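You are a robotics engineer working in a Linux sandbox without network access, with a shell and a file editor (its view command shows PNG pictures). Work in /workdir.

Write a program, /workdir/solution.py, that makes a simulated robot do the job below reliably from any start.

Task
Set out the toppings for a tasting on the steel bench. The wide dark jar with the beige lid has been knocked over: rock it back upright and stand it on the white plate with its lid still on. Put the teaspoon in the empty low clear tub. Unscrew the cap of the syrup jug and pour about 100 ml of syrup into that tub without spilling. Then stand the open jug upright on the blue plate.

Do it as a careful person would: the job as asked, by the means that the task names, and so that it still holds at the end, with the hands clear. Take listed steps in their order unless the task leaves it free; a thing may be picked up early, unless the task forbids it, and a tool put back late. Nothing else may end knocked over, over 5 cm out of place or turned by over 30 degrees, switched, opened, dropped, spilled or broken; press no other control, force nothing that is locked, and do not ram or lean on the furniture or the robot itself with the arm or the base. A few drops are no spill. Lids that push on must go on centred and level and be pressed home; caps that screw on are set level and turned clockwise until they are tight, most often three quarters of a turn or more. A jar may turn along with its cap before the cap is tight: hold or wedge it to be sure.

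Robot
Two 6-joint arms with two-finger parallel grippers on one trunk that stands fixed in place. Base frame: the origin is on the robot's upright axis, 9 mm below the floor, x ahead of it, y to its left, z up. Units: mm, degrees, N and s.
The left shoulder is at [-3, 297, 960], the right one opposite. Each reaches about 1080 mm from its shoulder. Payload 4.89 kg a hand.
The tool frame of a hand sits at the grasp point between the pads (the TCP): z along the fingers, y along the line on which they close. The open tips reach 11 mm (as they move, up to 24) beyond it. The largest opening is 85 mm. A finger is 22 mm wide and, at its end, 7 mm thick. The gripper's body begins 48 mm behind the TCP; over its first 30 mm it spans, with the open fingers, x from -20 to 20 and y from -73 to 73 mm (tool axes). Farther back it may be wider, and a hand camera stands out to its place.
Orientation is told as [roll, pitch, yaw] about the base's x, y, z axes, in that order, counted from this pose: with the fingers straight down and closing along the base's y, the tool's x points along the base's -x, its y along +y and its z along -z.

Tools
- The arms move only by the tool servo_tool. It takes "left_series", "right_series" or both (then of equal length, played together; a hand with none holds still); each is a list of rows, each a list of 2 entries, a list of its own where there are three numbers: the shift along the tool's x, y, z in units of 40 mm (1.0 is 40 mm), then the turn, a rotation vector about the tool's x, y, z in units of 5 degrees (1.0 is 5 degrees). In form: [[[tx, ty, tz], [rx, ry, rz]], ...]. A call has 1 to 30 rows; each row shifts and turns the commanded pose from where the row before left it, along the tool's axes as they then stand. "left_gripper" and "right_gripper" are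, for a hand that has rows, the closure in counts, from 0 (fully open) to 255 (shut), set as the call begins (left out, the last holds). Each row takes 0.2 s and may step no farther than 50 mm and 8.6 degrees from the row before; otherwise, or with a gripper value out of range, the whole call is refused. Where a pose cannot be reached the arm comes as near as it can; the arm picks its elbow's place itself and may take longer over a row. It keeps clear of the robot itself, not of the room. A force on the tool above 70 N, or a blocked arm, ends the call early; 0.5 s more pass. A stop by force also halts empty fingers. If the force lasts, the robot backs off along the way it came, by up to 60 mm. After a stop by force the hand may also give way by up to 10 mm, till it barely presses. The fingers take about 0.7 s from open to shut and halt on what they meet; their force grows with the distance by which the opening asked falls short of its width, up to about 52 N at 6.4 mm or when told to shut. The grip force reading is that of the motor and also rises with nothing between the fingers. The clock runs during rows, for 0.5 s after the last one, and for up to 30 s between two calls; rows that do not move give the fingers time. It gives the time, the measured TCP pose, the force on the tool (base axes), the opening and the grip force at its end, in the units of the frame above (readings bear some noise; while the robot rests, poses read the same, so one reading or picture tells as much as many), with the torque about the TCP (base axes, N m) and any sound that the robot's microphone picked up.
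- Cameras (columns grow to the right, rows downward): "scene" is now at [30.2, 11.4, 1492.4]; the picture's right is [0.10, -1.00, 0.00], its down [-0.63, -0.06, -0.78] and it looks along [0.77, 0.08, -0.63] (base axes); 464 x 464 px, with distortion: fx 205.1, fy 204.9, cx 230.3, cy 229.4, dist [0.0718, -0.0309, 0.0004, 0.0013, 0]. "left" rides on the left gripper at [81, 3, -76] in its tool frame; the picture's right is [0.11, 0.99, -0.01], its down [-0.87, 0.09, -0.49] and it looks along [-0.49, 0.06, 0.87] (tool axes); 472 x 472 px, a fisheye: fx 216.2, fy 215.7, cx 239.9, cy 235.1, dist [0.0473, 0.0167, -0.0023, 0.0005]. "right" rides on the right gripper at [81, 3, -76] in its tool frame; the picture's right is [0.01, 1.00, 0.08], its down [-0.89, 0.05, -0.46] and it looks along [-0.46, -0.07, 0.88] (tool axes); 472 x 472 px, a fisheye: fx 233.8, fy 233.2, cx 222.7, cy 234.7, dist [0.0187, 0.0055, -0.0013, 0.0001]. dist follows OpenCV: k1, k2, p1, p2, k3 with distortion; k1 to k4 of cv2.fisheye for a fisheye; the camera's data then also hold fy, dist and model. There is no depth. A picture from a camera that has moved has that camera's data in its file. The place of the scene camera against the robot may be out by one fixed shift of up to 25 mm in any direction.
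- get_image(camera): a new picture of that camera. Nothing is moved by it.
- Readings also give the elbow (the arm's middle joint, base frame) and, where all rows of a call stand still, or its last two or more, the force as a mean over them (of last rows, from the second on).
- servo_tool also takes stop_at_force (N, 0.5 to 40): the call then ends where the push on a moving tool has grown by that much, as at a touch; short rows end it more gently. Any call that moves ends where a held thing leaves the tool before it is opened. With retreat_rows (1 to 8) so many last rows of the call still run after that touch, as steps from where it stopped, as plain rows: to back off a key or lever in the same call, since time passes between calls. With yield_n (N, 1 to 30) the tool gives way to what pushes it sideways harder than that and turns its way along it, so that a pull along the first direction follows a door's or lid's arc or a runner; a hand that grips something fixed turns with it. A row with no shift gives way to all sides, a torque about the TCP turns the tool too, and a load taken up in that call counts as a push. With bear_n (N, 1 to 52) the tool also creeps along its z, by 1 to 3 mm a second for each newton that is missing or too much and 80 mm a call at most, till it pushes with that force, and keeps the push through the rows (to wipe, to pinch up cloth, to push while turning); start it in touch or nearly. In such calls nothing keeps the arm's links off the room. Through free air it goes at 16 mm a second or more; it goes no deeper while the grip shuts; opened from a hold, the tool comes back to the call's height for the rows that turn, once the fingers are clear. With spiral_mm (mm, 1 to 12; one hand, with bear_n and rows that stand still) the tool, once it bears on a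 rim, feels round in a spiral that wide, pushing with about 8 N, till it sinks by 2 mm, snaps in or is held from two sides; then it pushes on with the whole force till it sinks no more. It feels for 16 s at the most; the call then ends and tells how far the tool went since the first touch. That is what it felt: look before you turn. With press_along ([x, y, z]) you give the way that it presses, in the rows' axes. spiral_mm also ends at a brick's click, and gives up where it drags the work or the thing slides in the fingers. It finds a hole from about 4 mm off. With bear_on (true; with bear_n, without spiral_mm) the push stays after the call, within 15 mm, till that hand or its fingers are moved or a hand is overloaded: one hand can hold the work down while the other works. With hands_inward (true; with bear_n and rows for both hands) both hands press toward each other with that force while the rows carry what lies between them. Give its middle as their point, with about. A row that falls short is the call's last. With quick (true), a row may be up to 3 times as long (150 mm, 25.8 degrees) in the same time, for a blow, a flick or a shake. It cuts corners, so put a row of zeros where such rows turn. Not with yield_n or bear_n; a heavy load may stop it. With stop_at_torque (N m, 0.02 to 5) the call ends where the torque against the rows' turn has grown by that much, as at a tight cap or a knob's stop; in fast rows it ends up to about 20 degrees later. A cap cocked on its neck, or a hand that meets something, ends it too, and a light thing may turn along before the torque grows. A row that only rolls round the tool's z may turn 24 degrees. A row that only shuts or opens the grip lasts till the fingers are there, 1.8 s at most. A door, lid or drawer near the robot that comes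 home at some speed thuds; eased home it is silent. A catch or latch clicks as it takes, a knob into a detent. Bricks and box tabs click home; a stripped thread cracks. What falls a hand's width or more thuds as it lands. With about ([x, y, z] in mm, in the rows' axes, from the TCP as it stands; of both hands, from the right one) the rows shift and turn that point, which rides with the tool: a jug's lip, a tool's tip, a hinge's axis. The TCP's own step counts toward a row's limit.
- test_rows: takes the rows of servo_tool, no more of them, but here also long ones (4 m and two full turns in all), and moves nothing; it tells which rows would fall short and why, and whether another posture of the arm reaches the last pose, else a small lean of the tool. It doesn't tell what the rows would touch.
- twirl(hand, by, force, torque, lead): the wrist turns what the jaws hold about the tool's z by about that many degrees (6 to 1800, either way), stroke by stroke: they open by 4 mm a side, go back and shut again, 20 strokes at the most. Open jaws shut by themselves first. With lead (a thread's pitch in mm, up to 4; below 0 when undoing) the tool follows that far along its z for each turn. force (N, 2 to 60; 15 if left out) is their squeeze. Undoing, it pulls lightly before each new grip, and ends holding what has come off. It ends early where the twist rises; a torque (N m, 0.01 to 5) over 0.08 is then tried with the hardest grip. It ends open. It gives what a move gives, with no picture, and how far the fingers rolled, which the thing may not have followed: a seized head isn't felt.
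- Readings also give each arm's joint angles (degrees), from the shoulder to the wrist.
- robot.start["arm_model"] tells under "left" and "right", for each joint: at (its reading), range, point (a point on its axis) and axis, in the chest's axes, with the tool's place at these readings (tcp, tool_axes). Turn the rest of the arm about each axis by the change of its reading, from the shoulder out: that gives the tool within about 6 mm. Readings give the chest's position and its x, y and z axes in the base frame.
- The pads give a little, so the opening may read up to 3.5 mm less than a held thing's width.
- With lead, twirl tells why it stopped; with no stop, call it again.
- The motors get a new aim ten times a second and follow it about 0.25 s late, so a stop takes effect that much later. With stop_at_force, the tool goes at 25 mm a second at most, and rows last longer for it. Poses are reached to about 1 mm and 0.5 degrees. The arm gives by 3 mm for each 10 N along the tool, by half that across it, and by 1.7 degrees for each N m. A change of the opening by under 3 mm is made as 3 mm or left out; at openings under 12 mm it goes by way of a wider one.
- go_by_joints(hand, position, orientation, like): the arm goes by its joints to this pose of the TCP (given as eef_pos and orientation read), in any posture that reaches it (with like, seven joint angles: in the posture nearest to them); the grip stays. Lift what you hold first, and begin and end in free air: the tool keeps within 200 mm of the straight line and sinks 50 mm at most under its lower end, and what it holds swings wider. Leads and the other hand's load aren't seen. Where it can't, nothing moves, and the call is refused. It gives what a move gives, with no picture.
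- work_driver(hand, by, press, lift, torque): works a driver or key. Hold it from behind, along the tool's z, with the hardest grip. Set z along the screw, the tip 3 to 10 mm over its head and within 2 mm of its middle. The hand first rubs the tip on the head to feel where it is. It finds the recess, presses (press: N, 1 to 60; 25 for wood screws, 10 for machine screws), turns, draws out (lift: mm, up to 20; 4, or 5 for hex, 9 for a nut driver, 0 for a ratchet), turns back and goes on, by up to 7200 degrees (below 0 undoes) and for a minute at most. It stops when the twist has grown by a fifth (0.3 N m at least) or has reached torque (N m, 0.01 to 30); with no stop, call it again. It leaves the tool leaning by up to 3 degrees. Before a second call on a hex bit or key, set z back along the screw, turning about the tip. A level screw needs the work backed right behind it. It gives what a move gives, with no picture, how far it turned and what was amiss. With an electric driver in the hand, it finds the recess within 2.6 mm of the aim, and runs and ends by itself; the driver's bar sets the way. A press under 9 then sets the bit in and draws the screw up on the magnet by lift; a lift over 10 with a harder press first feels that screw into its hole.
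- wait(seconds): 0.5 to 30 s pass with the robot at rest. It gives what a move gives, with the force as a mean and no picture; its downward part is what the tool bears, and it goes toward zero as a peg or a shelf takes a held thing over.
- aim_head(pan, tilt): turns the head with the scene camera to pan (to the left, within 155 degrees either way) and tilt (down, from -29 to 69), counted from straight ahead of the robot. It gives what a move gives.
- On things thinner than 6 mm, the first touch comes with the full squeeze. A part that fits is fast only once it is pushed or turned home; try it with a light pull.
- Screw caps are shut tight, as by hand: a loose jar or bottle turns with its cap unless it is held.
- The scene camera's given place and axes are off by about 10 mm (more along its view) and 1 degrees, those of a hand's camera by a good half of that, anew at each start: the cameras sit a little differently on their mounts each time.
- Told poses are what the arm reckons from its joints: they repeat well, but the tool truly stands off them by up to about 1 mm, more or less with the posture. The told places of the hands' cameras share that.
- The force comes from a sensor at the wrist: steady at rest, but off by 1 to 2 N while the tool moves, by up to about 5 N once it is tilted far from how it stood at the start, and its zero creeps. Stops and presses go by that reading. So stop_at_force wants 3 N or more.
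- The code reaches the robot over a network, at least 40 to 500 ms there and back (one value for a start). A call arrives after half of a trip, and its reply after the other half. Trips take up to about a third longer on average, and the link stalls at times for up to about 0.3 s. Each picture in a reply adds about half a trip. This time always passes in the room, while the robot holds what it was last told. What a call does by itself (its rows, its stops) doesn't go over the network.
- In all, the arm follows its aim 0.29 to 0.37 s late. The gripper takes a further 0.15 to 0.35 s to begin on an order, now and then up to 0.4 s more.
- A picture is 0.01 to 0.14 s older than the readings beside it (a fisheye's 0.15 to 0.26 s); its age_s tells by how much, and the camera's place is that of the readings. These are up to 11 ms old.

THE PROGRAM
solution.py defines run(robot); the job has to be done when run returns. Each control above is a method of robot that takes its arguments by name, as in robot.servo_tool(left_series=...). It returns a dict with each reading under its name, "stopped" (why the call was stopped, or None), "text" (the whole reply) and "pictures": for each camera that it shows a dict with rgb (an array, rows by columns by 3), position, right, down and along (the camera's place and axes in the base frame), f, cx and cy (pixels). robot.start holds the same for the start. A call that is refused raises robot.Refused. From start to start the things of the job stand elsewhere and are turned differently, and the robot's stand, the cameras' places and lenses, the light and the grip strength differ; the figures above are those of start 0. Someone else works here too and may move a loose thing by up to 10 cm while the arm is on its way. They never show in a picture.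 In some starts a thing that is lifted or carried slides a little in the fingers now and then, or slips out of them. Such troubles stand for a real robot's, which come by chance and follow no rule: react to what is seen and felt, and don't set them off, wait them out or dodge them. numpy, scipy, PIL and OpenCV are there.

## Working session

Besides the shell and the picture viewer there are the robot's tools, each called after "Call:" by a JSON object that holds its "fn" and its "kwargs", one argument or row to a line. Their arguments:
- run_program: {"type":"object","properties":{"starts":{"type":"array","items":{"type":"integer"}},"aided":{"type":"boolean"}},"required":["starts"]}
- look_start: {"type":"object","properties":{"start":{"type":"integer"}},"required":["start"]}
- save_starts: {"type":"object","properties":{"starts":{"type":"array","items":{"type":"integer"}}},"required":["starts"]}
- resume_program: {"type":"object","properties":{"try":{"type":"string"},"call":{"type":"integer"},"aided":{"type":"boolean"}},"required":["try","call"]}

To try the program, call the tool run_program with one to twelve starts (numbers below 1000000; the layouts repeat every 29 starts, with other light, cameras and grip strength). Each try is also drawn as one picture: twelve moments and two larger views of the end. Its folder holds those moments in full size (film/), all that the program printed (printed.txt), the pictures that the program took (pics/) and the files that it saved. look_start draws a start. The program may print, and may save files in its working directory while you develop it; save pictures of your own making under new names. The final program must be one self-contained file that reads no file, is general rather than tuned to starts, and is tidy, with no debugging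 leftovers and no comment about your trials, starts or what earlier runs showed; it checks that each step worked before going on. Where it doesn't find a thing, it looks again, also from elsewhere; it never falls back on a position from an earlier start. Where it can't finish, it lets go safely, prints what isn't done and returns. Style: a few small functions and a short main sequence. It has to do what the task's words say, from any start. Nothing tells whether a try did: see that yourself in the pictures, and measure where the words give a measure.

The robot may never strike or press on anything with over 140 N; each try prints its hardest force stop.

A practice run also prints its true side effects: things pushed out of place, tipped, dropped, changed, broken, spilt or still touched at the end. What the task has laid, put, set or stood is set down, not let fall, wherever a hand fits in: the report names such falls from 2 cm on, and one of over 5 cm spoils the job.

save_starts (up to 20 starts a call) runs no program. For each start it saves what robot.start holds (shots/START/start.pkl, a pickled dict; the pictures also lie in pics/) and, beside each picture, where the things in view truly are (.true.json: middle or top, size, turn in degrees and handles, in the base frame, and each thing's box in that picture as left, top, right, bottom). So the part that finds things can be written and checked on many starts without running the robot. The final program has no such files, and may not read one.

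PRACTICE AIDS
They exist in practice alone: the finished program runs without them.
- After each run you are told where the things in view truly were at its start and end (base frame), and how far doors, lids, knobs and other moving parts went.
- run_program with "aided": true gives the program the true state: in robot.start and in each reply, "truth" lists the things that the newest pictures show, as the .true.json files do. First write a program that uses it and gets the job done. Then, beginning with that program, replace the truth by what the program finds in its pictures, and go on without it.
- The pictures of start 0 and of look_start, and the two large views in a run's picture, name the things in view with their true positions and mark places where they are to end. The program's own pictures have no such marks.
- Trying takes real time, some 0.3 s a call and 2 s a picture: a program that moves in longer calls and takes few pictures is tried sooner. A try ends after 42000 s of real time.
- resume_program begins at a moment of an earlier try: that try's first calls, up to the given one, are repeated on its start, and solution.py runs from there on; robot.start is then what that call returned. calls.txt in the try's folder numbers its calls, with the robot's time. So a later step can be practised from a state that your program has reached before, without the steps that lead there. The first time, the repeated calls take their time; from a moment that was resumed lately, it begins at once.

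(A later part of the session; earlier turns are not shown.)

```bash
cd /workdir && cat src/d_bench.py src/e_carry.py
```

```text
# ---------------------------------------------------------------- what is known of the bench

def posts_of(name, at, yaw):
    """Upright cylinders (x, y, top, radius) that enclose a thing."""
    return np.array([[*(at + ahead * heading(yaw) + top * UP), radius] for ahead, top, radius in KINDS[name].posts])


def gap(balls, posts):
    beside = apart(balls[:, None], posts) - posts[:, 3]
    above = balls[:, None, 2] - posts[:, 2]
    return (np.hypot(beside.clip(0), above.clip(0)) - balls[:, 3:]).min(initial=np.inf)


class Bench:
    """The arms, the height of the bench top and the place and yaw of each thing that has been seen on it."""

    def __init__(self, robot):
        self.robot = robot
        self.arms = [Arm(robot, "right"), Arm(robot, "left")]
        for arm in self.arms:
            arm.lens_error = lens_error(View(robot.start["pictures"][arm.name], arm.aim, np.zeros(3)))
        self.facing = robot.start["head pan, tilt"][0]
        self.level = USUAL_BENCH_HEIGHT
        self.things, self.clutter, self.outline = {}, np.zeros((0, 4)), None
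        self.homes = {}     # where a plate lay before something fell near it
        self.alarms = []    # places from which a thing seemed to have gone
        self.margin = MARGIN
        self.misses = Counter()
        self.syrup, self.pours = 0, 0
        self.active, self.view, self.sides = None, None, deque([0, 35, -35])

    def spot(self, ahead, left):
        return ahead * heading(self.facing) + left * heading(self.facing + 90) + self.level * UP

    def cells(self, step):
        return self.spot(np.arange(450, 1200, step)[:, None, None], np.arange(-750, 750, step)[:, None])

    def floor(self, at, *but):
        """The point of the bench or of a plate that lies under a place."""
        on_plate = any("plate" in name and apart(at, self.things[name][0]) < 50 for name in self.things.keys() - but)
        return np.array([*at[:2], self.level + PLATE_FLOOR * on_plate])

    def posts(self, *but):
        return np.vstack([self.clutter, *(posts_of(name, *self.things[name]) for name in self.things.keys() - but)])

    def room(self, at, *but):
        """How far a place is from other things and from the edge of what is known to be bench."""
        posts = self.posts(*but)
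        return min((apart(posts, at) - posts[:, 3]).min(), cv2.pointPolygonTest(self.outline, at[:2], True))

    def free_spots(self, near, room, *but):
        spots = [at for at in self.cells(35).reshape(-1, 3) if self.room(at, *but) > room]
        return sorted(spots, key=lambda at: apart(at, near))

    def allows(self, arm, poses, opening, posts, spare=0):
        """Whether the arm can pass through the poses clear of the posts and without unwinding its wrist."""
        last = None
        for pose in poses:
            q = arm.joints(pose, slack=-spare)
            if q is None or (last is not None and abs(q[5] - last[5]) > 120):
                return False
            balls = arm.balls(q, opening)
            if gap(balls, posts) < self.margin + 2 * spare or lowest(balls[FINGER_BALLS:]) < self.level + 8:
                return False
            last = q
        return True

    def arms_for(self, at):
        return sorted(self.arms, key=lambda arm: apart(arm.base, at) - 200 * (arm is self.active))

    def park(self, arm):
        arm.travel((arm.mirror @ PARKED, DOWN), self.level + OVERHEAD)

    def go(self, arm, pose):
        """Bring one arm to a pose, over everything on the bench and with the other arm out of the way."""
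        for other in self.arms:
            if other is not arm and self.active is not arm:
                self.park(other)
        self.active = arm
        arm.travel(pose, self.level + OVERHEAD)

    def picture(self):
        arm = self.active
        arm.send([STILL])
        self.view = View(self.robot.get_image(camera=arm.name)["pictures"][arm.name], arm.pose(), arm.lens_error)
        return self.view

    def clear_side(self, point, distance, pitch, side):
        """The nearest side from which no other tall thing hides a point."""
        posts = self.posts()
        tall = posts[(posts[:, 2] > self.level + 140) & (apart(posts, point) > 55)]

        def leeway(side):
            sight = point - along(distance / 4, distance, 8) * pitched(self.facing + side, pitch)[:, 2]
            return min(0, gap(np.c_[sight, np.linspace(35, 5, 8)], tall))

        return max((side + turned for turned in fanned(25, 75)), key=leeway)

    def look(self, point, distance, pitch, side=0):
        """A picture of a point. From the robot's side and at a slant, the steel doesn't glare."""
        for flatter, swerve in itertools.product(range(0, pitch - 20, 7), (0, 0.5, 1)):
            for arm in self.arms_for(point):
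                azimuth = self.facing + side + swerve * wrap(bearing(point - arm.base) - self.facing - side)
                rolled = [pitched(azimuth, pitch - flatter, roll) for roll in fanned(30)]
                for pose in [(point - distance * axes[:, 2] - axes @ arm.lens, axes) for axes in rolled]:
                    if self.allows(arm, [pose], OPEN, self.posts(), spare=5):
                        self.go(arm, pose)
                        return self.picture()
        raise Blocked("no camera can get to see that place")

    def inspect(self, name, at, side=0):
        height, distance, pitch = KINDS[name].sight
        sight = at + height * UP, distance, pitch - abs(side) // 3
        return self.look(*sight, self.clear_side(*sight, side))

    def survey(self, side=0):
        return [self.look(self.spot(850, left), 500, 58, side) for left in (420, 150, -100, -300, -500)]

    def candidates(self, views, names):
        """Where a thing may be, as (name, place, yaw), those first on which the pictures agree best."""
        found = []
        for name in names:
            fits = [search(view, KINDS[name], self.cells(KINDS[name].blur).reshape(-1, 3), 6) for view in views]
            for score, at, yaw in itertools.chain(*fits):
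                support = sum(max(s * (apart(place, at) < 30) for s, place, _ in seen) for seen in fits)
                found.append(((support + score) / KINDS[name].sure, name, at, yaw))
        kept = []
        for _, name, at, yaw in sorted(found, key=itemgetter(0), reverse=True):
            if all(apart(at, other[1]) > 60 for other in kept):
                kept.append((name, at, yaw))
        return kept

    def triangulate(self, views, name):
        _, at, _ = self.candidates(views, [name])[0]
        return climb(lambda places: sum(KINDS[name].cue(view, places[:, None], X, 3) for view in views), at, [4] * 3)[0]

    def examine(self, names, name, near, side=0):
        """Look closely around a place for a thing in any of its states. Returns (belief, state, place, yaw)."""
        for _ in range(3):
            try:
                view = self.inspect(name, near, side)
            except Blocked:
                return 0, name, near, 0
            places = self.floor(near, name) + grid(range(-140, 141, 4), range(-140, 141, 4), [0])
            fits = [(score / KINDS[state].sure, state, at, yaw)
                    for state in names for score, at, yaw in search(view, KINDS[state], places, 3)]
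            belief, name, at, yaw = max(fits, key=itemgetter(0))
            if belief < 0.7 or apart(at, near) < 20:
                break
            near = at
        return belief, name, at, yaw

    def forget(self, *names):
        for name in names:
            self.things.pop(name, None)

    def note(self, names, sightings):
        """Keep the first sighting that is sure, or else the best that is nearly so. Returns its state or None."""
        best = 0.8, None
        for sighting in sightings:
            best = max(best, sighting, key=itemgetter(0))
            if best[0] >= 1:
                break
        if best[1]:
            self.forget(*names)
            self.things[best[1]] = best[2:]
        return best[1]

    def leads(self, names, views):
        """Where to look for a thing: as a survey suggests, by the things that may hide it, then from either side."""
        yield from self.candidates(views, names)[:3]
        yield from [(names[0], *thing) for thing in self.things.values()]
        for side in (-25, 25):
            yield from self.candidates(self.survey(side), names)[:3]

    def hunt(self, names, views):
        if state := self.note(names, (self.examine(names, name, at) for name, at, _ in self.leads(names, views))):
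            return state
        raise Lost(f"the {names[0]} is nowhere to be seen")

    def locate(self, *names):
        """Find a thing afresh, first where it was and then anywhere. Returns the state that it is in."""
        sightings = (self.examine(names, name, self.things[name][0], side)
                     for name in self.things.keys() & names for side in self.sides)
        return self.note(names, sightings) or self.hunt(names, self.survey())

    def front_edge(self, views):
        """The distance and the bearing of the bench's front edge, where bright steel gives way to darker floor."""
        lines = grid(range(400, 800, 5), self.facing + np.arange(-30, 30))
        inward = heading(lines[:, 1:])
        points = lines[:, :1, None] * inward + along(-500, 500, 50) * np.cross(UP, inward) + self.level * UP
        lit = [np.where(cv2.erode(view.grey, np.ones((9, 9))) > 3.5, view.grey, np.nan) for view in views]
        return lines[sum(view.edge(layer, points, -7 * inward, 0.2) for view, layer in zip(views, lit)).argmax()]

    def draw_outline(self, edge, inward):
        """Known to be bench top is what lies between the things, and between them and the front edge."""
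        points = np.vstack([post[:3] + (post[3] + 15) * ROUND for post in self.posts()])
        depth = points @ heading(inward) - edge
        corners = np.vstack([points - np.outer(back, heading(inward)) for back in (depth, depth.clip(max=0))])
        self.outline = cv2.convexHull(np.float32(corners[:, :2]))

    def map_clutter(self, views, edge, inward):
        """Note what else stands on the bench: whatever no picture shows as bare steel or tape."""
        cells, bare = self.cells(5), []
        rings = [post[:3] + (post[3] + 15) * ROUND for post in self.posts()]
        for view in views:
            tape = np.float32((view.yellow > 0.7) & (view.red > 0))
            layer = np.maximum(view.bare, cv2.dilate(tape, np.ones((13, 13))))
            for ring in rings:
                corners = np.transpose(view.pixels(np.vstack([ring + 10 * UP, ring * [1, 1, 0] + self.level * UP])))
                cv2.fillConvexPoly(layer, cv2.convexHull(np.int32(corners)), np.nan)
            bare.append(view.read(layer, cells))
        taken = (np.fmax.reduce(bare) < 0.5) & (cells @ heading(inward) > edge + 30)
        taken = cv2.erode(np.uint8(taken), np.ones((3, 3)))[::3, ::3]
        self.clutter = np.insert(cells[::3, ::3][taken > 0] + 55 * UP, 3, 15, axis=1)

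    def touch(self, arm, pose, leeway):
        """Lower the shut fingers through a pose till they meet something. Returns whether they did."""
        self.go(arm, shifted(pose, 50 * UP))
        arm.grip(0)
        return bool(arm.follow([shifted(pose, -leeway * UP)], step=2.5, stop_at_force=5))

    def feel_level(self):
        """Touch a free spot with the fingertips to learn the height of the bench."""
        for at in self.free_spots(self.spot(750, -150), 80):
            for arm in self.arms_for(at):
                pose = holding(at, pitched(bearing(at - arm.base), 90), SHUT_TIPS)
                if self.allows(arm, [shifted(pose, 50 * UP), pose], 0, self.posts(), spare=10):
                    felt, tips = self.touch(arm, pose, 50), arm.aim[0][2] - SHUT_TIPS
                    arm.move(shifted(pose, 50 * UP))
                    arm.grip(OPEN)
                    if felt:
                        return tips
        raise Trouble("the bench top can't be felt")

    def reconsider(self, trouble):
        """Next time look from another side and, if the way seemed blocked, plan with less room to spare."""
        self.sides.rotate()
        if isinstance(trouble, Blocked):
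            self.margin = max(self.margin - 3, -10)
            self.clutter[:, 2:] = np.maximum(self.clutter[:, 2:] - [8, 2], [self.level + 15, 5])

    def take_stock(self):
        views = self.survey(self.sides[0] // 2)
        self.level = np.median([self.triangulate(views, name)[2] for name in ("blue plate", "white plate", "jug")])
        for names in (["jug"], ["jar", "lying jar"], ["white plate"], ["blue plate"], ["spoon"], ["tub"]):
            self.hunt(names, views)
        edge = self.front_edge(views)
        self.draw_outline(*edge)
        self.map_clutter(views, *edge)
        self.level = self.feel_level()
        self.things = {name: (at * [1, 1, 0] + self.level * UP, yaw) for name, (at, yaw) in self.things.items()}
        return True


# ---------------------------------------------------------------- picking up and setting down

@dataclass
class Hold:
    """How a thing is gripped."""
    opening: float      # of the fingers as they come and go
    width: float        # of the thing between them
    grasps: list        # tool poses in the thing's own frame, the best first
    shows: str = None   # what the hand's camera can make out of it from just above such a grasp
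    propped: int = 0    # how much higher that may be, if it lies on something


def all_round(height, ahead, pitches, azimuths=fanned(15)):
    return [holding(height * UP, pitched(azimuth, pitch, roll), ahead)
            for pitch in pitches for roll in ((0,) if pitch == 90 else (0, 180)) for azimuth in azimuths]


def spoon_grasps():
    """Across the stem, with the lowest corner of the fingertips on the bench."""
    ways = grid((90, 75, 60, 100, 45, 115, 130, 140), fanned(11, 22), (0, 180), (56, 36, 78, 98))
    for pitch, lean, roll, back in sorted(ways, key=lambda way: abs(way - [85, 0, 0, 52]) @ [1, 3, 0, 1.5]):
        axes = turn(X, lean) @ pitched(0, pitch, roll)
        yield holding(-back * X + abs(axes[2]) @ [11, 14, 11] * UP, axes, SHUT_TIPS - 11)


OFF_HANDLE = [turned + side for turned in fanned(15, 30) for side in (0, 180)]
HOLDS = {
    "lying jar": Hold(OPEN, 81, [], "lying lid", 24),
    "jar": Hold(OPEN, 81, all_round(146, 0, (90, 70, 50)), "jar"),
    "spoon": Hold(26, 6, list(spoon_grasps()), "spoon"),
    "jug": Hold(60, 41, all_round(206, 11, (90, 65, 45, 30)), "jug"),
    "open jug": Hold(55, 32, all_round(194, 10, (90, 65, 45, 30, 22), OFF_HANDLE)),
    "cap": Hold(60, 41, all_round(18, 11, (90, 65, 45)), "cap"),
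}
HANDLE = Hold(35, 10, [], "open jug")
FINGERTIPS = Hold(0, 0, [])
HOVER = 70 * UP
HALF_HIDDEN = {"white plate": 0.23, "blue plate": 0.2, "tub": 0.13}     # the least score of a thing behind the hand


def slid(start, end, count):
    """Evenly spaced frames from one to another."""
    spin = Rotation.from_matrix(end[1] @ start[1].T).as_rotvec(degrees=True)
    return [(start[0] + part * (end[0] - start[0]), turn(spin, part) @ start[1]) for part in np.linspace(0, 1, count)]


def route(bench, name, start, end):
    """Frames that take a thing from above one place to above another, round what lies between or low over it."""
    posts, size = bench.posts(name), max(abs(ahead) + radius for ahead, _, radius in KINDS[name].posts)
    turning = (start[0] + end[0]) / 2 + grid(fanned(40, 160), fanned(40, 160), [0])
    turning = turning[[index == 0 or bench.room(at, name) > 40 for index, at in enumerate(turning)]]
    paths = np.concatenate([np.linspace(start[0], turning, 13)[:-1], np.linspace(turning, end[0], 13)])
    beside = apart(paths[:, :, None], posts) - posts[:, 3]
    crossed = (beside < beside[[0, -1]].min(0).clip(size - 12, size + 12) - 2).any(0)
    heights = np.where(crossed, posts[:, 2], 0).max(1, initial=max(start[0][2], end[0][2])) + 14
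    best = np.argmin(apart(start[0], turning) + apart(turning, end[0]) + 8 * heights)
    return [(np.array([*at[:2], heights[best]]), axes) for at, (_, axes) in zip(paths[::4, best], slid(start, end, 7))]


def lowest_first(bench, name, goals):
    here = upright(*bench.things[name])
    return sorted(goals, key=lambda goal: route(bench, name, here, goal)[0][0][2] > bench.level + 40)


def plan_carry(bench, name, here, goals, posts):
    """An arm, a grasp and the thing's frames on its way to the first goal that can be served; None if there is none."""
    hold = HOLDS[name]
    usable = [(arm, grasp) for grasp in sorted(hold.grasps, key=lambda grasp: bench.misses[id(grasp)])
              for arm in bench.arms_for(here[0]) if bench.allows(arm, [within(here, grasp)], hold.opening, posts)]
    for goal in goals:
        around = posts[apart(posts, goal[0]) > 20]
        for arm, grasp in usable:
            tipped_over = goal[1][2, 2] < 0.99 and within(goal, grasp)[1][2, 2] > -0.6
            if not tipped_over and bench.allows(arm, [within(goal, grasp)], hold.opening, around):
                frames = [here, *route(bench, name, here, goal), goal]
                way = [within(frame, grasp) for frame in (shifted(here, HOVER), *frames, shifted(goal, HOVER))]
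                if bench.allows(arm, way, hold.opening, around):
                    return arm, grasp, frames
    return None


def last_look(bench, name, hold):
    """The small shift of a thing from where it was thought to be, as the hand's camera sees it from just above."""
    (at, yaw), axes, kind, view = bench.things[name], bench.active.aim[1], KINDS[hold.shows], bench.picture()
    fits = [fit(view, kind, [*at[:2], yaw], at[2] + up) for up in (0, *range(6, hold.propped + 1, 3))]
    score, seen, _ = max(fits, key=itemgetter(0))
    print("DEV hover", name, round(score, 2), seen - at)
    if seen[2] > at[2] and score > kind.sure:
        return seen - at
    across = unit(axes[:, 1] * [1, 1, 0])
    shift = across * ((seen - at) @ across)
    shift += (seen - at - shift) * axes[2, 2] ** 4    # the flatter the view, the less it tells of distance
    if score < 0.5 * kind.sure or np.linalg.norm(shift) > 10:
        raise Trouble(f"the {name} has moved")
    return shift


def approach(bench, arm, name, pose, hold):
    """Lower the fingers round a thing. Returns by how much the pose had to be shifted."""
    bench.go(arm, shifted(pose, HOVER))
    shift = last_look(bench, name, hold) if hold.shows else np.zeros(3)
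    arm.grip(hold.opening)
    arm.aim = arm.pose()
    arm.move(shifted(pose, shift + HOVER / 2))
    arm.move(shifted(pose, shift), step=5, stop_at_force=15)
    return shift


def holds(arm, hold):
    return abs(arm.read("opening") - hold.width) < 5 and arm.read("grasp_force") > 5


def seize(arm, hold):
    arm.grip(0)
    if not holds(arm, hold):
        raise Trouble("the fingers missed")


def pinch(arm, hold):
    """Grip no harder than need be, so that the thing can swivel between the pads."""
    for short in np.arange(2, 9, 2 / 3):
        arm.grip(hold.width - short)
        if arm.read("grasp_force") > 15:
            break
        arm.grip(hold.opening)
    if not holds(arm, hold):
        raise Trouble("the fingers missed")


def set_down(arm, pose):
    arm.move(shifted(pose, 12 * UP), step=5, stop_at_force=6)
    arm.follow([shifted(pose, -UP)], step=2.5, stop_at_force=15)


@contextmanager
def handling(bench, arm, hold):
    """However the work ends, the hand lets go and rises clear."""
    try:
        yield
    finally:
        arm.grip(hold.opening)
        arm.follow([shifted(arm.aim, HOVER)], step=12)
        arm.grip(OPEN)


def check_target(bench, name):
    """Look past what the hand holds at the thing that it is heading for."""
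    (at, yaw), view = bench.things[name], bench.picture()
    view.lines *= cv2.erode(view.grey, np.ones((13, 13))) > 4.4     # the slits between the dark fingers are no rim
    places = at + grid(range(-120, 121, 4), range(-120, 121, 4), [0])
    score, seen, _ = max(search(view, KINDS[name], places, 6), key=itemgetter(0))
    print("DEV target", name, round(score, 2), seen - at)
    if score > HALF_HIDDEN[name] and apart(seen, at) > 14 and all(apart(at, alarm) > 14 for alarm in bench.alarms):
        bench.things[name] = seen, yaw
        bench.alarms.append(at)
        raise Trouble(f"the {name} has moved")


def progress(arm, way):
    return np.argmin([np.linalg.norm(pose[0] - arm.aim[0]) for pose in way])


def planned(bench, planner, name):
    """The plan that a planner finds among the other things. If only the jug is in the way, it is stood aside."""
    if plan := planner(bench.posts(name)):
        return plan
    others = bench.posts(name, "jug")
    if not planner(others):
        raise Blocked(f"no arm has a way to move the {name}")
    at, yaw = bench.things[bench.locate("jug")]
    spots = (spot for spot in bench.free_spots(at, 80, "jug") if planner(np.vstack([others, [*spot + 210 * UP, 90]])))
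    goals = [upright(spot, yaw + turned) for spot in itertools.islice(spots, 12) for turned in fanned(30, 30)]
    carry(bench, "jug", lowest_first(bench, "jug", goals))
    raise Trouble("the jug was in the way")


def carry(bench, name, goals, onto=None):
    """Pick a thing up and set it down at one of the goals; if what it is to stand on has gone, put it back."""
    here = upright(*bench.things[name])
    arm, grasp, frames = planned(bench, lambda posts: plan_carry(bench, name, here, goals, posts), name)
    hold, (first, *over, last) = HOLDS[name], [within(frame, grasp) for frame in frames]
    with handling(bench, arm, hold):
        bench.misses[id(grasp)] += 1
        shift = approach(bench, arm, name, first, hold)
        first, over[0] = shifted(first, shift), shifted(over[0], shift)
        seize(arm, hold)
        bench.misses.clear()
        try:
            arm.move(over[0], step=7)
            arm.move(*over[1:], step=20)
            if onto:
                check_target(bench, onto)
            set_down(arm, last)
            bench.things[name] = frames[-1][0], bearing(frames[-1][1][:, 0])
        except Trouble:
            if holds(arm, hold):
                arm.move(*over[progress(arm, over)::-1], step=20)
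                set_down(arm, first)
            else:
                bench.things[name] = bench.floor(frames[progress(arm, over) + 1][0]), bench.things[name][1]
                if onto and apart(bench.things[name][0], bench.things[onto][0]) < 200:
                    bench.homes[onto] = bench.things[onto][0]
            raise


def bring(bench, name, goals, onto=None):
    """Carry a thing to one of the goals or, if no arm can do that in one go, to a spot from which one can."""
    try:
        return carry(bench, name, goals, onto)
    except Blocked:
        at, yaw = bench.things[name]
    middle = np.mean([ahead for ahead, _, _ in KINDS[name].posts])
    for spot, turned in itertools.product(bench.free_spots((at + goals[0][0]) / 2, 85, name)[:80:2], fanned(45, 90)):
        stop = upright(spot - middle * heading(yaw + turned), yaw + turned)
        if (plan_carry(bench, name, upright(at, yaw), [stop], bench.posts(name, "jug"))
                and plan_carry(bench, name, stop, goals, bench.posts(name, "jug") + [0, 0, 5, 5])):
            return carry(bench, name, [stop])
    raise Blocked(f"no arm has a way to move the {name}")
```

```bash
cd /workdir && cat src/f_steps.py src/z_main.py
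```

```text
# ---------------------------------------------------------------- the jar and the spoon
# A step looks at how things stand, returns True if its part is done, and otherwise makes one move toward that.

def drag(bench, plate, goal):
    """Slide a plate to a place, with the fingertips pressed lightly on its floor."""
    centre = bench.things[plate][0]
    spot = bench.floor(centre + 25 * unit(goal - centre))
    for pitch, arm, turned in itertools.product((90, 65, 45, 35), bench.arms_for(spot), fanned(30, 60)):
        touch = holding(spot, pitched(bearing(spot - arm.base) + turned, pitch), SHUT_TIPS)
        if bench.allows(arm, [shifted(touch, HOVER), touch, shifted(touch, goal - centre)], 0, bench.posts(plate)):
            with handling(bench, arm, FINGERTIPS):
                bench.touch(arm, touch, 20)
                arm.move(shifted(arm.aim, -5 * UP), shifted(arm.aim, goal - centre - 5 * UP), step=5)
                print("DEV drag", arm.read("force"))
            return


def on_plate(bench, name, plate):
    """Whether a thing stands on the middle of a plate; if not, carry it there.

    If it slipped on the way and shoved the plate, it is stood aside first and the plate is slid back.
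    """
    (at, yaw), centre = bench.things[name], bench.things[plate][0]
    home = bench.homes.pop(plate, centre)
    if apart(home, centre) > 35:
        if apart(home, at) < 146:
            bench.homes[plate] = home
            spots = [spot for spot in bench.free_spots(at, 70, name) if apart(spot, home) > 170]
            bring(bench, name, [upright(spot, yaw) for spot in spots[:20]])
        else:
            drag(bench, plate, home)
    elif apart(at, centre) > 16:
        bring(bench, name, [upright(bench.floor(centre), yaw + turned) for turned in fanned(15)], onto=plate)
    else:
        return True
    return False


def rocking(at, yaw, pitch, spin, drag):
    """Tool poses that raise the lying jar by its lid, over the edge of its base.

    The hand turns with the jar. To keep that within reach, the jar may spin as it rises, and be drawn closer.
    """
    poses = []
    for angle in range(0, 91, 6):
        lid = turn(Y, angle) @ [-148, 0, 46]
        edge = [147 - min(drag, lid[0] + 148), 0, np.interp(angle, [0, 45, 90], [-1, -3, -1])]
        axes = turn(Y, angle) @ turn(X, spin * angle / 90) @ pitched(0, pitch)
        poses.append(within(upright(at, yaw), (edge + lid, axes)))
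    return poses


def plan_rocking(bench, posts):
    """An arm, its way, and the place where the jar comes to stand; None if there is no way."""
    at, yaw = bench.things["lying jar"]
    grasps = [(arm, pitch) for pitch in (50, 60, 42, 72) for arm in bench.arms_for(at)
              if bench.allows(arm, [(at + 45 * UP, pitched(yaw, pitch))], OPEN, posts)]
    for spin, drag in sorted(grid(fanned(45, 135), range(0, 151, 50)), key=lambda way: abs(way) @ [2, 1]):
        stand = at + (193 - drag) * heading(yaw)
        crowded = drag < 100 and gap(np.array([[*stand, 46]]), posts) < 20    # drawn farther, it stands where it lay
        if crowded or all(apart(stand, arm.base) > 975 for arm in bench.arms):
            continue
        for arm, pitch in grasps:
            way = rocking(at, yaw, pitch, spin, drag)
            if bench.allows(arm, [shifted(way[0], HOVER), *way, shifted(way[-1], HOVER)], OPEN, posts, spare=1):
                return arm, way, stand
    return None


def rock_upright(bench):
    arm, way, stand = planned(bench, lambda posts: plan_rocking(bench, posts), "lying jar")
    hold = HOLDS["lying jar"]
    with handling(bench, arm, hold):
        shift = approach(bench, arm, "lying jar", way[0], hold)
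        seize(arm, hold)
        arm.move(*[shifted(pose, shift) for pose in way], step=10, swing=5)
        bench.things["jar"] = stand, bench.things.pop("lying jar")[1]


def stand_jar(bench):
    bench.locate("white plate")
    if bench.locate("jar", "lying jar") == "lying jar":
        rock_upright(bench)
        return False
    return on_plate(bench, "jar", "white plate")


def leaning_in(at, yaw):
    """The frame of a spoon that is about to rest in a tub, bowl down and handle over the rim."""
    return within(upright(at, yaw), (np.array([11, 0, 14]), turn(Y, 42)))


def find_tub(bench):
    """Find the tub by its rim and, unless that is known, see from above whether and which way the spoon leans in it."""
    at, _ = bench.things[bench.locate("tub")]
    if "leaning spoon" in bench.things and apart(at, bench.things["leaning spoon"][0]) < 12:
        return
    guesses = at * [1, 1, 0] + grid([-3, 0, 3], [-3, 0, 3], range(0, 360, 4))
    scores = scorer(bench.inspect("leaning spoon", at), leaning_spoon, at[2], 2)(guesses)
    print("DEV leaning", scores.max().round(2), guesses[scores.argmax()])
    if scores.max() > KINDS["leaning spoon"].sure or "leaning spoon" in bench.things:
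        bench.forget("spoon")
        bench.things["leaning spoon"] = at, guesses[scores.argmax(), 2]


def put_spoon(bench):
    find_tub(bench)
    if "leaning spoon" in bench.things:
        return True
    bench.locate("spoon")
    tub_at, yaw = bench.things["tub"][0], bench.things["spoon"][1]
    rest, _, _ = plan_station(bench, "jug", "spoon")
    yaws = [yaw + turned for turned in fanned(15) if abs(wrap(yaw + turned - bearing(tub_at - rest))) > 85]
    bring(bench, "spoon", [leaning_in(tub_at, angle) for angle in yaws], onto="tub")
    return False


# ---------------------------------------------------------------- the syrup
# The full jug is too heavy to be tipped in the fingers alone. So they pinch its handle like a hinge, and the front
# edge of its base, the heel, rests on the unscrewed cap; that also lifts the neck over the rim of the tub.

HANGING = 22        # the jug's tilt when it hangs by its handle
STEEPEST = 88
REST_TO_TUB = 209
CLEAR_OF_CAP = 72   # between the middles of the cap and of the jug's base
PORTION, ENOUGH = 100, 88       # ml
ML_PER_DEGREE = 25


def tilted(at, yaw, tilt):
    """The frame of a jug that stood there and has been tipped over its heel, away from its handle."""
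    heel, axes = np.array([-45, 0, 4]), turn(Y, -tilt)
    return within(upright(at, yaw), (heel - axes @ heel, axes))


def by_handle(frame, pitch, sag=0):
    """The tool pose that pinches the bend of the handle, with the camera looking over the jug."""
    return holding(frame[0] + frame[1] @ [43, 0, 178 + sag], pitched(bearing(frame[1][:, 1]) + 90, pitch, 180), 11)


def pouring(rest, tub_at, tilt, steepest, sag=0):
    """The tool pose with the heel on the cap; the jug is drawn back as needed to keep its shoulder off the rim."""
    way = unit(tub_at - rest)
    frame = tilted(tub_at - 255 * way + np.interp(tilt, [40, 60], [16, 20]) * UP, bearing(-way), tilt)
    lip = frame[0] + frame[1] @ [-16, 0, 205]
    return by_handle(shifted(frame, min(0, (tub_at - lip) @ way - 26) * way), min(45 + tilt, steepest), sag)


def hanging(at, yaw, height, pitch=45 + HANGING):
    return by_handle(tilted(at + height * UP, yaw, HANGING), pitch)


def skirting(at, yaw, rest, tub_at):
    """Places and yaws by which the jug goes round the cap to just behind it. Dropped astride the cap, it would fall."""
    behind = bearing(rest - tub_at)
    start = apart(at, rest), wrap(bearing(at - rest) - behind), wrap(yaw - behind)
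    return [(rest + radius * heading(behind + side), behind + turned)
            for radius, side, turned in np.linspace(start, [CLEAR_OF_CAP, 0, 0], 5)]


def lifting(track, turning=True):
    """Tool poses that tip the jug up by its handle, the hand turning along or not, and take it along a track."""
    pitches = np.linspace(45 + turning * HANGING, 45 + HANGING, 5)
    return [*(by_handle(tilted(*track[0], tilt), 45 + turning * tilt) for tilt in np.linspace(0, HANGING, 5)),
            *(hanging(*place, 14, pitch) for place, pitch in zip(track[:-1], pitches)), hanging(*track[-1], 32)]


def plan_pour(bench, arm, rest, *but, spare=0):
    """How steeply an arm can pitch its hand in a pour with the cap at `rest`; None if it can't pour from there."""
    tub_at, spoon_in_tub = bench.things["tub"][0], bench.things.get("leaning spoon")
    way, but = unit(tub_at - rest), ("tub", "leaning spoon", "cap", *but)
    strip = rest + along(-25, 120, 6) * way
    if (abs(apart(rest, tub_at) - REST_TO_TUB) > 7 or bench.room(rest, *but) < 45 + 2 * spare
            or gap(np.insert(strip, 3, 55 + 2 * spare, axis=1), bench.posts(*but)) < 0
            or (spoon_in_tub and abs(wrap(bearing(way) - spoon_in_tub[1])) < 55 + spare)):
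        return None
    behind = hanging(rest - CLEAR_OF_CAP * way, bearing(-way), 32)
    for steepest in (100, 88, 75):
        poses = [pouring(rest, tub_at, tilt, steepest) for tilt in np.linspace(HANGING, STEEPEST, 7)]
        if bench.allows(arm, [behind, *poses], 10, bench.posts(*but), spare):
            return steepest
    return None


def over_cap(arm, at):
    return at + 217 * UP + HOVER, pitched(bearing(at - arm.base), 90)


def is_stand(bench, arm, at, yaw, rest, *but, spare=0):
    """Whether the jug, standing so, can be unscrewed and then be lifted onto the cap by its handle."""
    if not 110 + spare < apart(at, rest) < 270 - 2 * spare or bench.room(at, "cap", *but) < 60 + 2 * spare:
        return False
    posts, track = bench.posts("cap", *but), skirting(at, yaw, rest, bench.things["tub"][0])
    swept = np.vstack([[place, place - 45 * heading(angle) + 85 * UP] for place, angle in track])
    if gap(np.insert(swept, 3, 58 + 2 * spare, axis=1), posts) < 0:
        return False
    way = lifting(track)
    return (bench.allows(arm, [shifted(way[0], HOVER), *way[:6]], 35, posts, spare)
            and bench.allows(arm, way[5:], 10, posts, spare / 3)
            and ("cap" in bench.things or bench.allows(arm, [over_cap(arm, at)], 60, posts, spare)))


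def cap_rests(bench, *but):
    """Places for the cap from which an arm can pour, the best first, each with that arm and the margin to plan with."""
    ring = bench.things["tub"][0] - REST_TO_TUB * heading(np.array(fanned(4)))
    lying = [bench.things["cap"][0]] if "cap" in bench.things else []
    for rests, spare, margin in ((lying, 0, 8), (lying, 0, 3), (ring, 5, 8), (ring, 2, 3)):
        plans = [(rest, arm, steepest) for rest in rests for arm in bench.arms_for(rest)
                 if (steepest := plan_pour(bench, arm, rest, *but, spare=spare))]
        plans.sort(key=lambda plan: -3 * plan[2] - min(110, bench.room(plan[0], "cap", *but)))
        yield from ((rest, arm, margin) for rest, arm, _ in plans)


def plan_station(bench, jug, *but):
    """A place for the cap, the arm to pour with, and the frames that the jug may be moved to; none if it can stay."""
    jug_at, jug_yaw = bench.things[jug]
    for rest, arm, margin in cap_rests(bench, jug, *but):
        behind = bearing(rest - bench.things["tub"][0])
        if abs(wrap(jug_yaw - behind)) < 115 and is_stand(bench, arm, jug_at, jug_yaw, rest, jug, *but):
            return rest, arm, []
        spots = [jug_at, *(rest + along(122, 242, 6)[:, None] * ROUND).reshape(-1, 3)]
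        spots.sort(key=lambda at: 3 * apart(at, rest) + apart(at, jug_at))
        stands = (upright(at, behind + turned) for at in spots for turned in fanned(25, 100)
                  if is_stand(bench, arm, at, behind + turned, rest, jug, *but, spare=margin))
        if stands := list(itertools.islice(stands, 60)):
            return rest, arm, stands
    raise Blocked("there is no room to pour beside the tub")


def loosen(arm, place, azimuth):
    """Break the cap loose while pressing the jug onto the bench, harder as long as it turns along."""
    press, stiffness = 0, 2
    for force in (20, 35, 50, 63):
        press = min(force / stiffness, press + 10)
        arm.move(*[(place - press * UP, pitched(azimuth + turned, 90)) for turned in (0, 30)], step=4, swing=3)
        azimuth, stiffness = azimuth + 30, max(arm.read("force")[2] / press, 1)
        print("DEV loosen", round(press), arm.read("wrist_torque")[2], arm.read("force"), arm.read("grasp_force"))
        if abs(arm.read("wrist_torque")[2]) < 0.15:
            break
    arm.move(arm.pose(), step=4)
    return azimuth


def plan_unscrew(bench, rest):
    """An arm that can work on the cap from above, and its pose for setting the cap down, if need be elsewhere."""
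    at, _ = bench.things["jug"]
    spots = [rest] if bench.margin > 0 else [rest, *bench.free_spots(rest, 75)]
    for spot, arm, turned in itertools.product(spots, bench.arms_for(at), fanned(30, 150)):
        on_bench = spot + 29 * UP, pitched(bearing(spot - arm.base) + turned, 90)
        way = [over_cap(arm, at), shifted(on_bench, 220 * UP), on_bench]
        if bench.allows(arm, way, HOLDS["jug"].opening, bench.posts()):
            return arm, on_bench
    raise Blocked("no arm has a way to set the cap down")


def unscrew(bench, rest):
    arm, on_bench = plan_unscrew(bench, rest)
    hold, place = HOLDS["jug"], bench.things["jug"][0] + 217 * UP
    middle = bearing(place - arm.base)
    with handling(bench, arm, hold):
        place = place + approach(bench, arm, "jug", (place, pitched(middle - 45, 90)), hold)
        seize(arm, hold)
        azimuth = loosen(arm, place, middle - 45)
        for stroke in range(4):
            arm.grip(hold.opening)
            arm.move(*[(place, pitched(angle, 90)) for angle in np.linspace(azimuth, middle - 105, 4)], swing=8.5)
            empty, azimuth = arm.push(), middle + 105
            seize(arm, hold)
            helix = [(place + turned / 105 * UP, pitched(middle - 105 + turned, 90)) for turned in (70, 140, 210)]
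            arm.move(*helix, swing=8.5)
            place = arm.aim[0]
            if stroke > 0:
                arm.move(shifted(arm.aim, 8 * UP), step=4)
                load = empty - arm.push()
                print("DEV lift", stroke, load, arm.read("opening"))
                if load < 3:
                    break
                arm.move(shifted(arm.aim, -8 * UP), step=4)
        else:
            raise Trouble("the cap doesn't come off")
        bench.things["open jug"] = bench.things.pop("jug")
        bench.things["cap"] = bench.floor(on_bench[0]), 0
        above = shifted(arm.aim, 30 * UP)
        arm.move(above, (above[0], pitched(middle, 90)), *[shifted(on_bench, up * UP) for up in (220, 25)], step=25)
        set_down(arm, on_bench)


def open_syrup(bench):
    find_tub(bench)
    if bench.locate("jug", "open jug") == "open jug":
        return True
    rest, _, stands = plan_station(bench, "jug")
    if stands:
        bring(bench, "jug", lowest_first(bench, "jug", stands))
    else:
        unscrew(bench, rest)
    return False


def meter(bench, tilting):
    """Pour in short dips, looking into the tub after each, till it holds the portion or no more comes."""
    tub_at, tilt, flow, dry = bench.things["tub"][0], 70, 0, 0
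    bench.syrup = syrup_in(bench.view, tub_at)
    while bench.syrup < 0.95 * PORTION and dry < 3:
        seconds = np.clip((PORTION - bench.syrup) / max(flow, 15), 0.6, 3 if flow > 1.5 else 1)
        if tilt == STEEPEST and dry:
            seconds = 6
        dip = [tilt - 4, *[tilt] * int(1 + 5 * seconds), tilt - 4, tilt - 8]
        bench.active.move(*map(tilting, dip), step=8, swing=3)
        before, bench.syrup = bench.syrup, syrup_in(bench.picture(), tub_at)
        flow = (bench.syrup - before) / (seconds + 0.3)
        print("DEV pour", round(tilt, 1), round(seconds, 1), round(bench.syrup), round(flow, 1), bench.active.read("force"), bench.active.read("wrist_torque"), bench.active.read("opening"))
        dry += tilt == STEEPEST and flow < 2
        tilt += (bench.syrup - before) / ML_PER_DEGREE + np.interp(flow, [0, 3, 6, 12], [1.7, 0.7, 0, -1])
        tilt = min(tilt, STEEPEST)
    bench.pours += 1


def land_heel(arm, pose):
    """Lower the hanging jug till the cap bears its heel. Returns how far it has sagged in the fingers."""
    touched = arm.follow([shifted(pose, -8 * UP)], step=1, stop_at_force=6)
    sag = arm.aim[0][2] - pose[0][2] - 4
    print("DEV landed", bool(touched), sag.round(1), arm.read("force"))
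    if not touched or not holds(arm, HANDLE) or abs(sag) > 5.5:
        raise Trouble("the jug has slid in the fingers")
    return sag


def pour(bench, arm, steepest):
    def tilting(tilt):
        return pouring(rest, tub_at, tilt, steepest, sag)

    (at, yaw), rest, tub_at, sag = bench.things["open jug"], bench.things["cap"][0], bench.things["tub"][0], 0
    with handling(bench, arm, HANDLE):
        at = at + approach(bench, arm, "open jug", by_handle(upright(at, yaw), 45), HANDLE)
        pinch(arm, HANDLE)
        track = skirting(at, yaw, rest, tub_at)
        back = [*lifting(track, turning=False), shifted(tilting(HANGING), 16 * UP)]
        try:
            arm.move(*lifting(track), back[-1], step=10, swing=3)
            sag = land_heel(arm, tilting(HANGING))
            tipping = [tilting(tilt) for tilt in range(HANGING, 65, 6)]
            back += tipping
            arm.move(*tipping, step=10, swing=3)
            check_target(bench, "tub")
            meter(bench, tilting)
        finally:
            if holds(arm, HANDLE):
                arm.move(*back[progress(arm, back)::-1], step=10, swing=3)


def pour_syrup(bench):
    if bench.syrup > ENOUGH or bench.pours == 3:
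        return True
    find_tub(bench)
    bench.locate("cap")
    bench.locate("open jug")
    rest, arm, stands = plan_station(bench, "open jug")
    if stands:
        bring(bench, "open jug", lowest_first(bench, "open jug", stands))
    elif apart(rest, bench.things["cap"][0]) > 0:
        bring(bench, "cap", [upright(rest, turned) for turned in fanned(30)])
    else:
        pour(bench, arm, plan_pour(bench, arm, rest, "open jug"))
    return False


def stand_jug(bench):
    bench.locate("blue plate")
    bench.locate("open jug")
    return on_plate(bench, "open jug", "blue plate")


# ---------------------------------------------------------------- the job

STEPS = {
    "finding the things": Bench.take_stock,
    "standing the jar on the white plate": stand_jar,
    "putting the spoon in the tub": put_spoon,
    "unscrewing the cap": open_syrup,
    "pouring the syrup": pour_syrup,
    "standing the jug on the blue plate": stand_jug,
}


def persist(step, bench, moves=12):
    bench.margin = MARGIN
    for _ in range(moves):
        try:
            if step(bench):
                return
        except Lost:
            raise
        except Trouble as trouble:
            print(f"Looking again, as {trouble}.")
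            bench.reconsider(trouble)
    raise Lost("it failed too often")


def run(robot):
    bench, undone = Bench(robot), list(STEPS)
    try:
        while undone:
            persist(STEPS[undone[0]], bench)
            undone.pop(0)
        print(f"The tasting is set out, with about {bench.syrup:.0f} ml of syrup.")
        if bench.syrup < ENOUGH:
            print("Not done: the rest of the portion, as no more came out of the jug.")
    except (Trouble, robot.Refused) as trouble:
        print(f"Stopping, as {trouble}. Not done: {'; '.join(undone)}.")
    with suppress(Trouble, robot.Refused):
        bench.park(bench.active or bench.arms[0])
```

```bash
cd /workdir && cat tmp/e617.py; cat dev/early.py; cat ed.py; cat lab.py; cat build.sh final.sh; cat plan_test.py; ls runs | tail -40
```

```text
exec(open('lab.py').read())
b=state('067_start617','put_spoon');print(b.outline.reshape(-1,2).round().tolist()[::3],len(b.clutter))
V,T=load('067_start617');print('edge',b.front_edge(V[:5]),b.facing,b.level)
im=np.full((800,1500,3),255,np.uint8);P=lambda p:(int(750-p[1]),int(1200-p[0]))
cv2.polylines(im,[np.array([P(p) for p in b.outline.reshape(-1,2)])],True,(0,160,0),2)
for p in b.posts(): cv2.circle(im,P(p),int(p[3]),(0,0,255),1)
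R=[rect(v,np.array([800,0,b.level]),-90,749.5,399.5) for v in V[:5]]
cv2.imwrite('tmp/m.png',cv2.resize(np.vstack([np.hstack([np.minimum(im,r) for r in R[i:i+2]]) for i in(1,3)]),None,fx=.45,fy=.45,interpolation=cv2.INTER_AREA))


def meter(bench, tilting):
    raise Lost("dev: would pour")
_reconsider = Bench.reconsider
def _once(bench, trouble):
    if 'in the way' not in str(trouble) and 'missed' not in str(trouble): raise Lost("dev: " + str(trouble))
    _reconsider(bench, trouble)
Bench.reconsider = _once
_follow = Arm.follow
def _logged(arm, poses, *a, **k):
    why = _follow(arm, poses, *a, **k)
    if why and 'reach' in why: print('REACH', arm.reply['text'], [arm.joints(p, 90) for p in poses])
    return why
Arm.follow = _logged
def sub(f,a,b):
    s=open(f).read();assert s.count(a)==1,(f,a,s.count(a));open(f,'w').write(s.replace(a,b))
def between(f,a,b,new):
    """replace from marker a up to (not including) marker b (None: the end)"""
    s=open(f).read();assert s.count(a)==1,(f,a,s.count(a));i=s.index(a);j=len(s) if b is None else s.index(b,i+1);open(f,'w').write(s[:i]+new+s[j:])
"""offline bench: loads src parts, gives views with truth"""
import glob,os,pickle,time,sys
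from ds import *
for f in sorted(glob.glob('/workdir/src/[a-z]_*.py')): exec(compile(open(f).read(),f,'exec'))
if os.path.exists('tmp/m.png'): os.remove('tmp/m.png')
def pose_of(reply,h):
    return np.array(reply[h+'_eef_pos']),Rotation.from_euler('xyz',reply[h+'_orientation'],True).as_matrix()@DOWN
def simplify(ts,T=None):
    T={} if T is None else T
    for t in ts or []:
        if 'foot_top_z' not in t: continue
        c=np.array(t['centre'],float);n=t['name'];z=t['foot_top_z'][0];p=np.r_[c[:2],z]
        if 'plate' in n: T.setdefault('plates',{})[round(c[1]/20)]=p
        elif 'spread jar' in n:
            az=t['yaw']%180-90
            T['jar']=(p-70*heading(az)*(t['tilt']>45),az,t['tilt'])
        elif 'syrup jug' in n: T['jug']=(p-4*heading(t['yaw']),t['yaw'],t['tilt'])
        elif 'portion tub' in n: T['tub']=(p,0);T.setdefault('z0',z)
        elif 'teaspoon' in n: T['spoon']=(p,t['yaw'],t['tilt'])
        elif 'jug cap' in n: T['cap']=(p,0)
    if 'plates' in T:
        P=sorted(T['plates'].values(),key=lambda p:p[1]);T['blue']=(P[0],0);T['white']=(P[-1],0)
    return T
def load(run):
    d=rec(run);f=f'tmp/lens_{run}.pkl'
    if not os.path.exists(f):
        pickle.dump({h:lens_error(View(d['start']['pictures'][h],pose_of(d['start'],h),np.zeros(3))) for h in('left','right')},open(f,'wb'))
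    le=pickle.load(open(f,'rb'));T={};V=[]
    for e in d['log']:
        v=View(e['pic'],pose_of(e['reply'],e['cam']),le[e['cam']]);v.tag=e['tag'];v.cam=e['cam'];v.T=simplify(e['truth']);v.e=e;V.append(v);simplify(e['truth'],T)
    T['pan']=d['start']['head pan, tilt'][0]
    return V,T
def rect(v,c,yaw,hx,hy,res=1,layer=None):
    x,y=np.meshgrid(np.arange(-hx,hx+.01,res),np.arange(hy,-hy-.01,-res))
    P=c+x[...,None]*heading(yaw)+y[...,None]*heading(yaw+90)
    if layer is not None: return v.read(layer,P)
    return np.nan_to_num(np.stack([v.read(v.picture['rgb'][...,k].astype(np.float32),P) for k in(2,1,0)],-1)).astype(np.uint8)
class FakeRobot:
    def __init__(s,start): s.start=start
def fake_bench(start,z0=850):
    b=Bench.__new__(Bench);r=FakeRobot(start);b.robot=r;b.arms=[Arm(r,'right'),Arm(r,'left')];b.facing=start['head pan, tilt'][0];b.level=z0
    b.active,b.things,b.clutter,b.syrup,b.pours,b.homes,b.alarms=None,{},np.zeros((0,4)),0,0,{},[]
    b.margin,b.misses,b.sides=5,Counter(),deque([0,35,-35])
    return b
def state(run,step):
    import re
    d=pickle.load(open(f'runs/{run}/rec.pkl','rb'))
    n=int(re.findall(r'\[(\d+) t\d+ p-?\d+\] ===== '+step,open(f'runs/{run}/log.txt').read())[0])
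    b=fake_bench(d['start']);b.__dict__.update(pickle.loads(d['states'][n])[0]);return b
#!/bin/sh
cd /workdir; cat src/*.py "$@" dev/rec.py > solution.py; python3 -m py_compile solution.py
#!/bin/sh
cd /workdir; cat src/*.py | grep -v 'print("DEV' > solution.py; python3 -m py_compile solution.py; awk 'length>120' solution.py; wc -l solution.py
"""planner on true layouts, no simulator"""
exec(open('lab.py').read())
import truth as TR
EDGE=pickle.load(open('tmp/edges.pkl','rb'))
def setup(s,seed=None):
    T=simplify(TR.truth(s));st=pickle.load(open(f'shots/{s}/start.pkl','rb'))
    if not all(k in T for k in('jar','jug','tub','spoon','white')) or len(T['plates'])<2: return None
    b=fake_bench(st,T['z0']);f=lambda k:np.r_[T[k][0][:2],T['z0']]
    b.things={'white plate':(f('white'),0),'blue plate':(f('blue'),0),('lying jar' if T['jar'][2]>45 else 'jar'):(f('jar'),T['jar'][1]),'jug':(f('jug'),T['jug'][1]),'tub':(f('tub'),0),'spoon':(f('spoon')+47*heading(T['spoon'][1]),T['spoon'][1])}
    b.draw_outline(*EDGE[s])
    if seed:
        rng=np.random.default_rng(seed*100+s)
        for n in list(b.things):
            for k in range(20):
                at,yaw=b.things[n];at=at+rng.uniform(0,70)*heading(rng.uniform(0,360));yaw=yaw+(rng.uniform(-15,15) if 'jar' in n else rng.uniform(-180,180))
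                P=posts_of(n,at,yaw);P[:,2]=b.level
                if gap(P,b.posts(n))>15 and cv2.pointPolygonTest(b.outline,at[:2],True)>P[0,3]: b.things[n]=at,yaw;break
        b.draw_outline(*EDGE[s])
    return b
LOG=[]
def carry(bench,name,goals,onto=None):
    plan=planned(bench,lambda posts:plan_carry(bench,name,upright(*bench.things[name]),goals,posts),name)
    arm,g,fr=plan;bench.active=arm
    LOG.append(f"{name}>{(onto or '')[:3]}({arm.name[0]} p{np.degrees(np.arcsin(-g[1][2,2].clip(-1,1))):.0f} h{fr[1][0][2]-bench.level:.0f} d{apart(fr[0][0],fr[-1][0]):.0f})")
    bench.things[name]=fr[-1][0]+np.r_[np.random.normal(0,1.5,2),0],bearing(fr[-1][1][:,0])+np.random.normal(0,3)
_rock=rock_upright
def rock_upright(bench):
    plan=planned(bench,lambda posts:plan_rocking(bench,posts),'lying jar')
    at,yaw=bench.things.pop('lying jar');bench.things['jar']=plan[2],yaw;R=plan[1][0][1]
    LOG.append(f"rock({plan[0].name[0]} p{np.degrees(np.arcsin(-R[2,2])):.0f} d{apart(at,plan[2]):.0f})")
def unscrew(bench,rest):
    rest=bench.floor(plan_unscrew(bench,rest)[1][0])
    bench.things['open jug']=bench.things.pop('jug');bench.things['cap']=rest+np.r_[np.random.normal(0,1,2),0],0
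    LOG.append('unscrew')
def pour(bench,arm,st):
    rest=bench.things['cap'][0];bench.syrup=100
    LOG.append(f"pour({arm.name[0]} az{bearing(bench.things['tub'][0]-rest)-bench.facing:.0f} p{st} d{apart(rest,bench.things['open jug'][0]):.0f} side{wrap(bearing(bench.things['open jug'][0]-rest)-bearing(rest-bench.things['tub'][0])):.0f})")
def find_tub(b):
    if 'spoon' in b.things and b.things['spoon'][0][2]>b.level+5: b.things['leaning spoon']=b.things['tub'][0],b.things.pop('spoon')[1]+np.random.normal(0,8)
def _locate(b,*names): return next(n for n in names if n in b.things)
Bench.locate=_locate;Bench.view=property(lambda b:b)
if 'pour_syrup' not in globals():
    def pour_syrup(b): pour(b);return True
    def stand_jug(b): return on_plate(b,'open jug','blue plate')
if __name__=='__main__':
    bad=n=0
    for seed in eval(sys.argv[1]):
        for s in TR.starts():
            b=setup(s,seed);LOG.clear();t=time.time()
            if b is None: continue
            try:
                for step in(stand_jar,put_spoon,open_syrup,pour_syrup,stand_jug):
                    b.margin=5
                    for k in range(10):
                        try:
                            if step(b):break
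                        except Trouble as e:
                            LOG.append('['+str(e)[-18:]+']');b.reconsider(e)
                    else: raise Trouble('loop')
                ok=''
            except Trouble as e: ok='FAIL '+str(e);bad+=1
            n+=1
            if ok or 'cap' in ' '.join(LOG) or 'move' in ' '.join(LOG) or 'open jug>(' in ' '.join(LOG): print(seed,s,'%.0fs'%(time.time()-t),*LOG,ok,flush=True)
    print(bad,'of',n)
060_start246
060_start247
060_start248
060_start254
060_start255
060_start256
060_start257
062_start239
062_start297
062_start442
062_start500
062_start65
063_start207
064_start601
064_start602
064_start603
064_start604
064_start605
064_start606
064_start607
064_start608
064_start609
064_start610
064_start611
065_start241
066_start613
066_start614
066_start615
066_start617
066_start618
066_start619
066_start620
066_start621
066_start622
066_start624
067_start614
067_start615
067_start617
067_start618
068_start618
```

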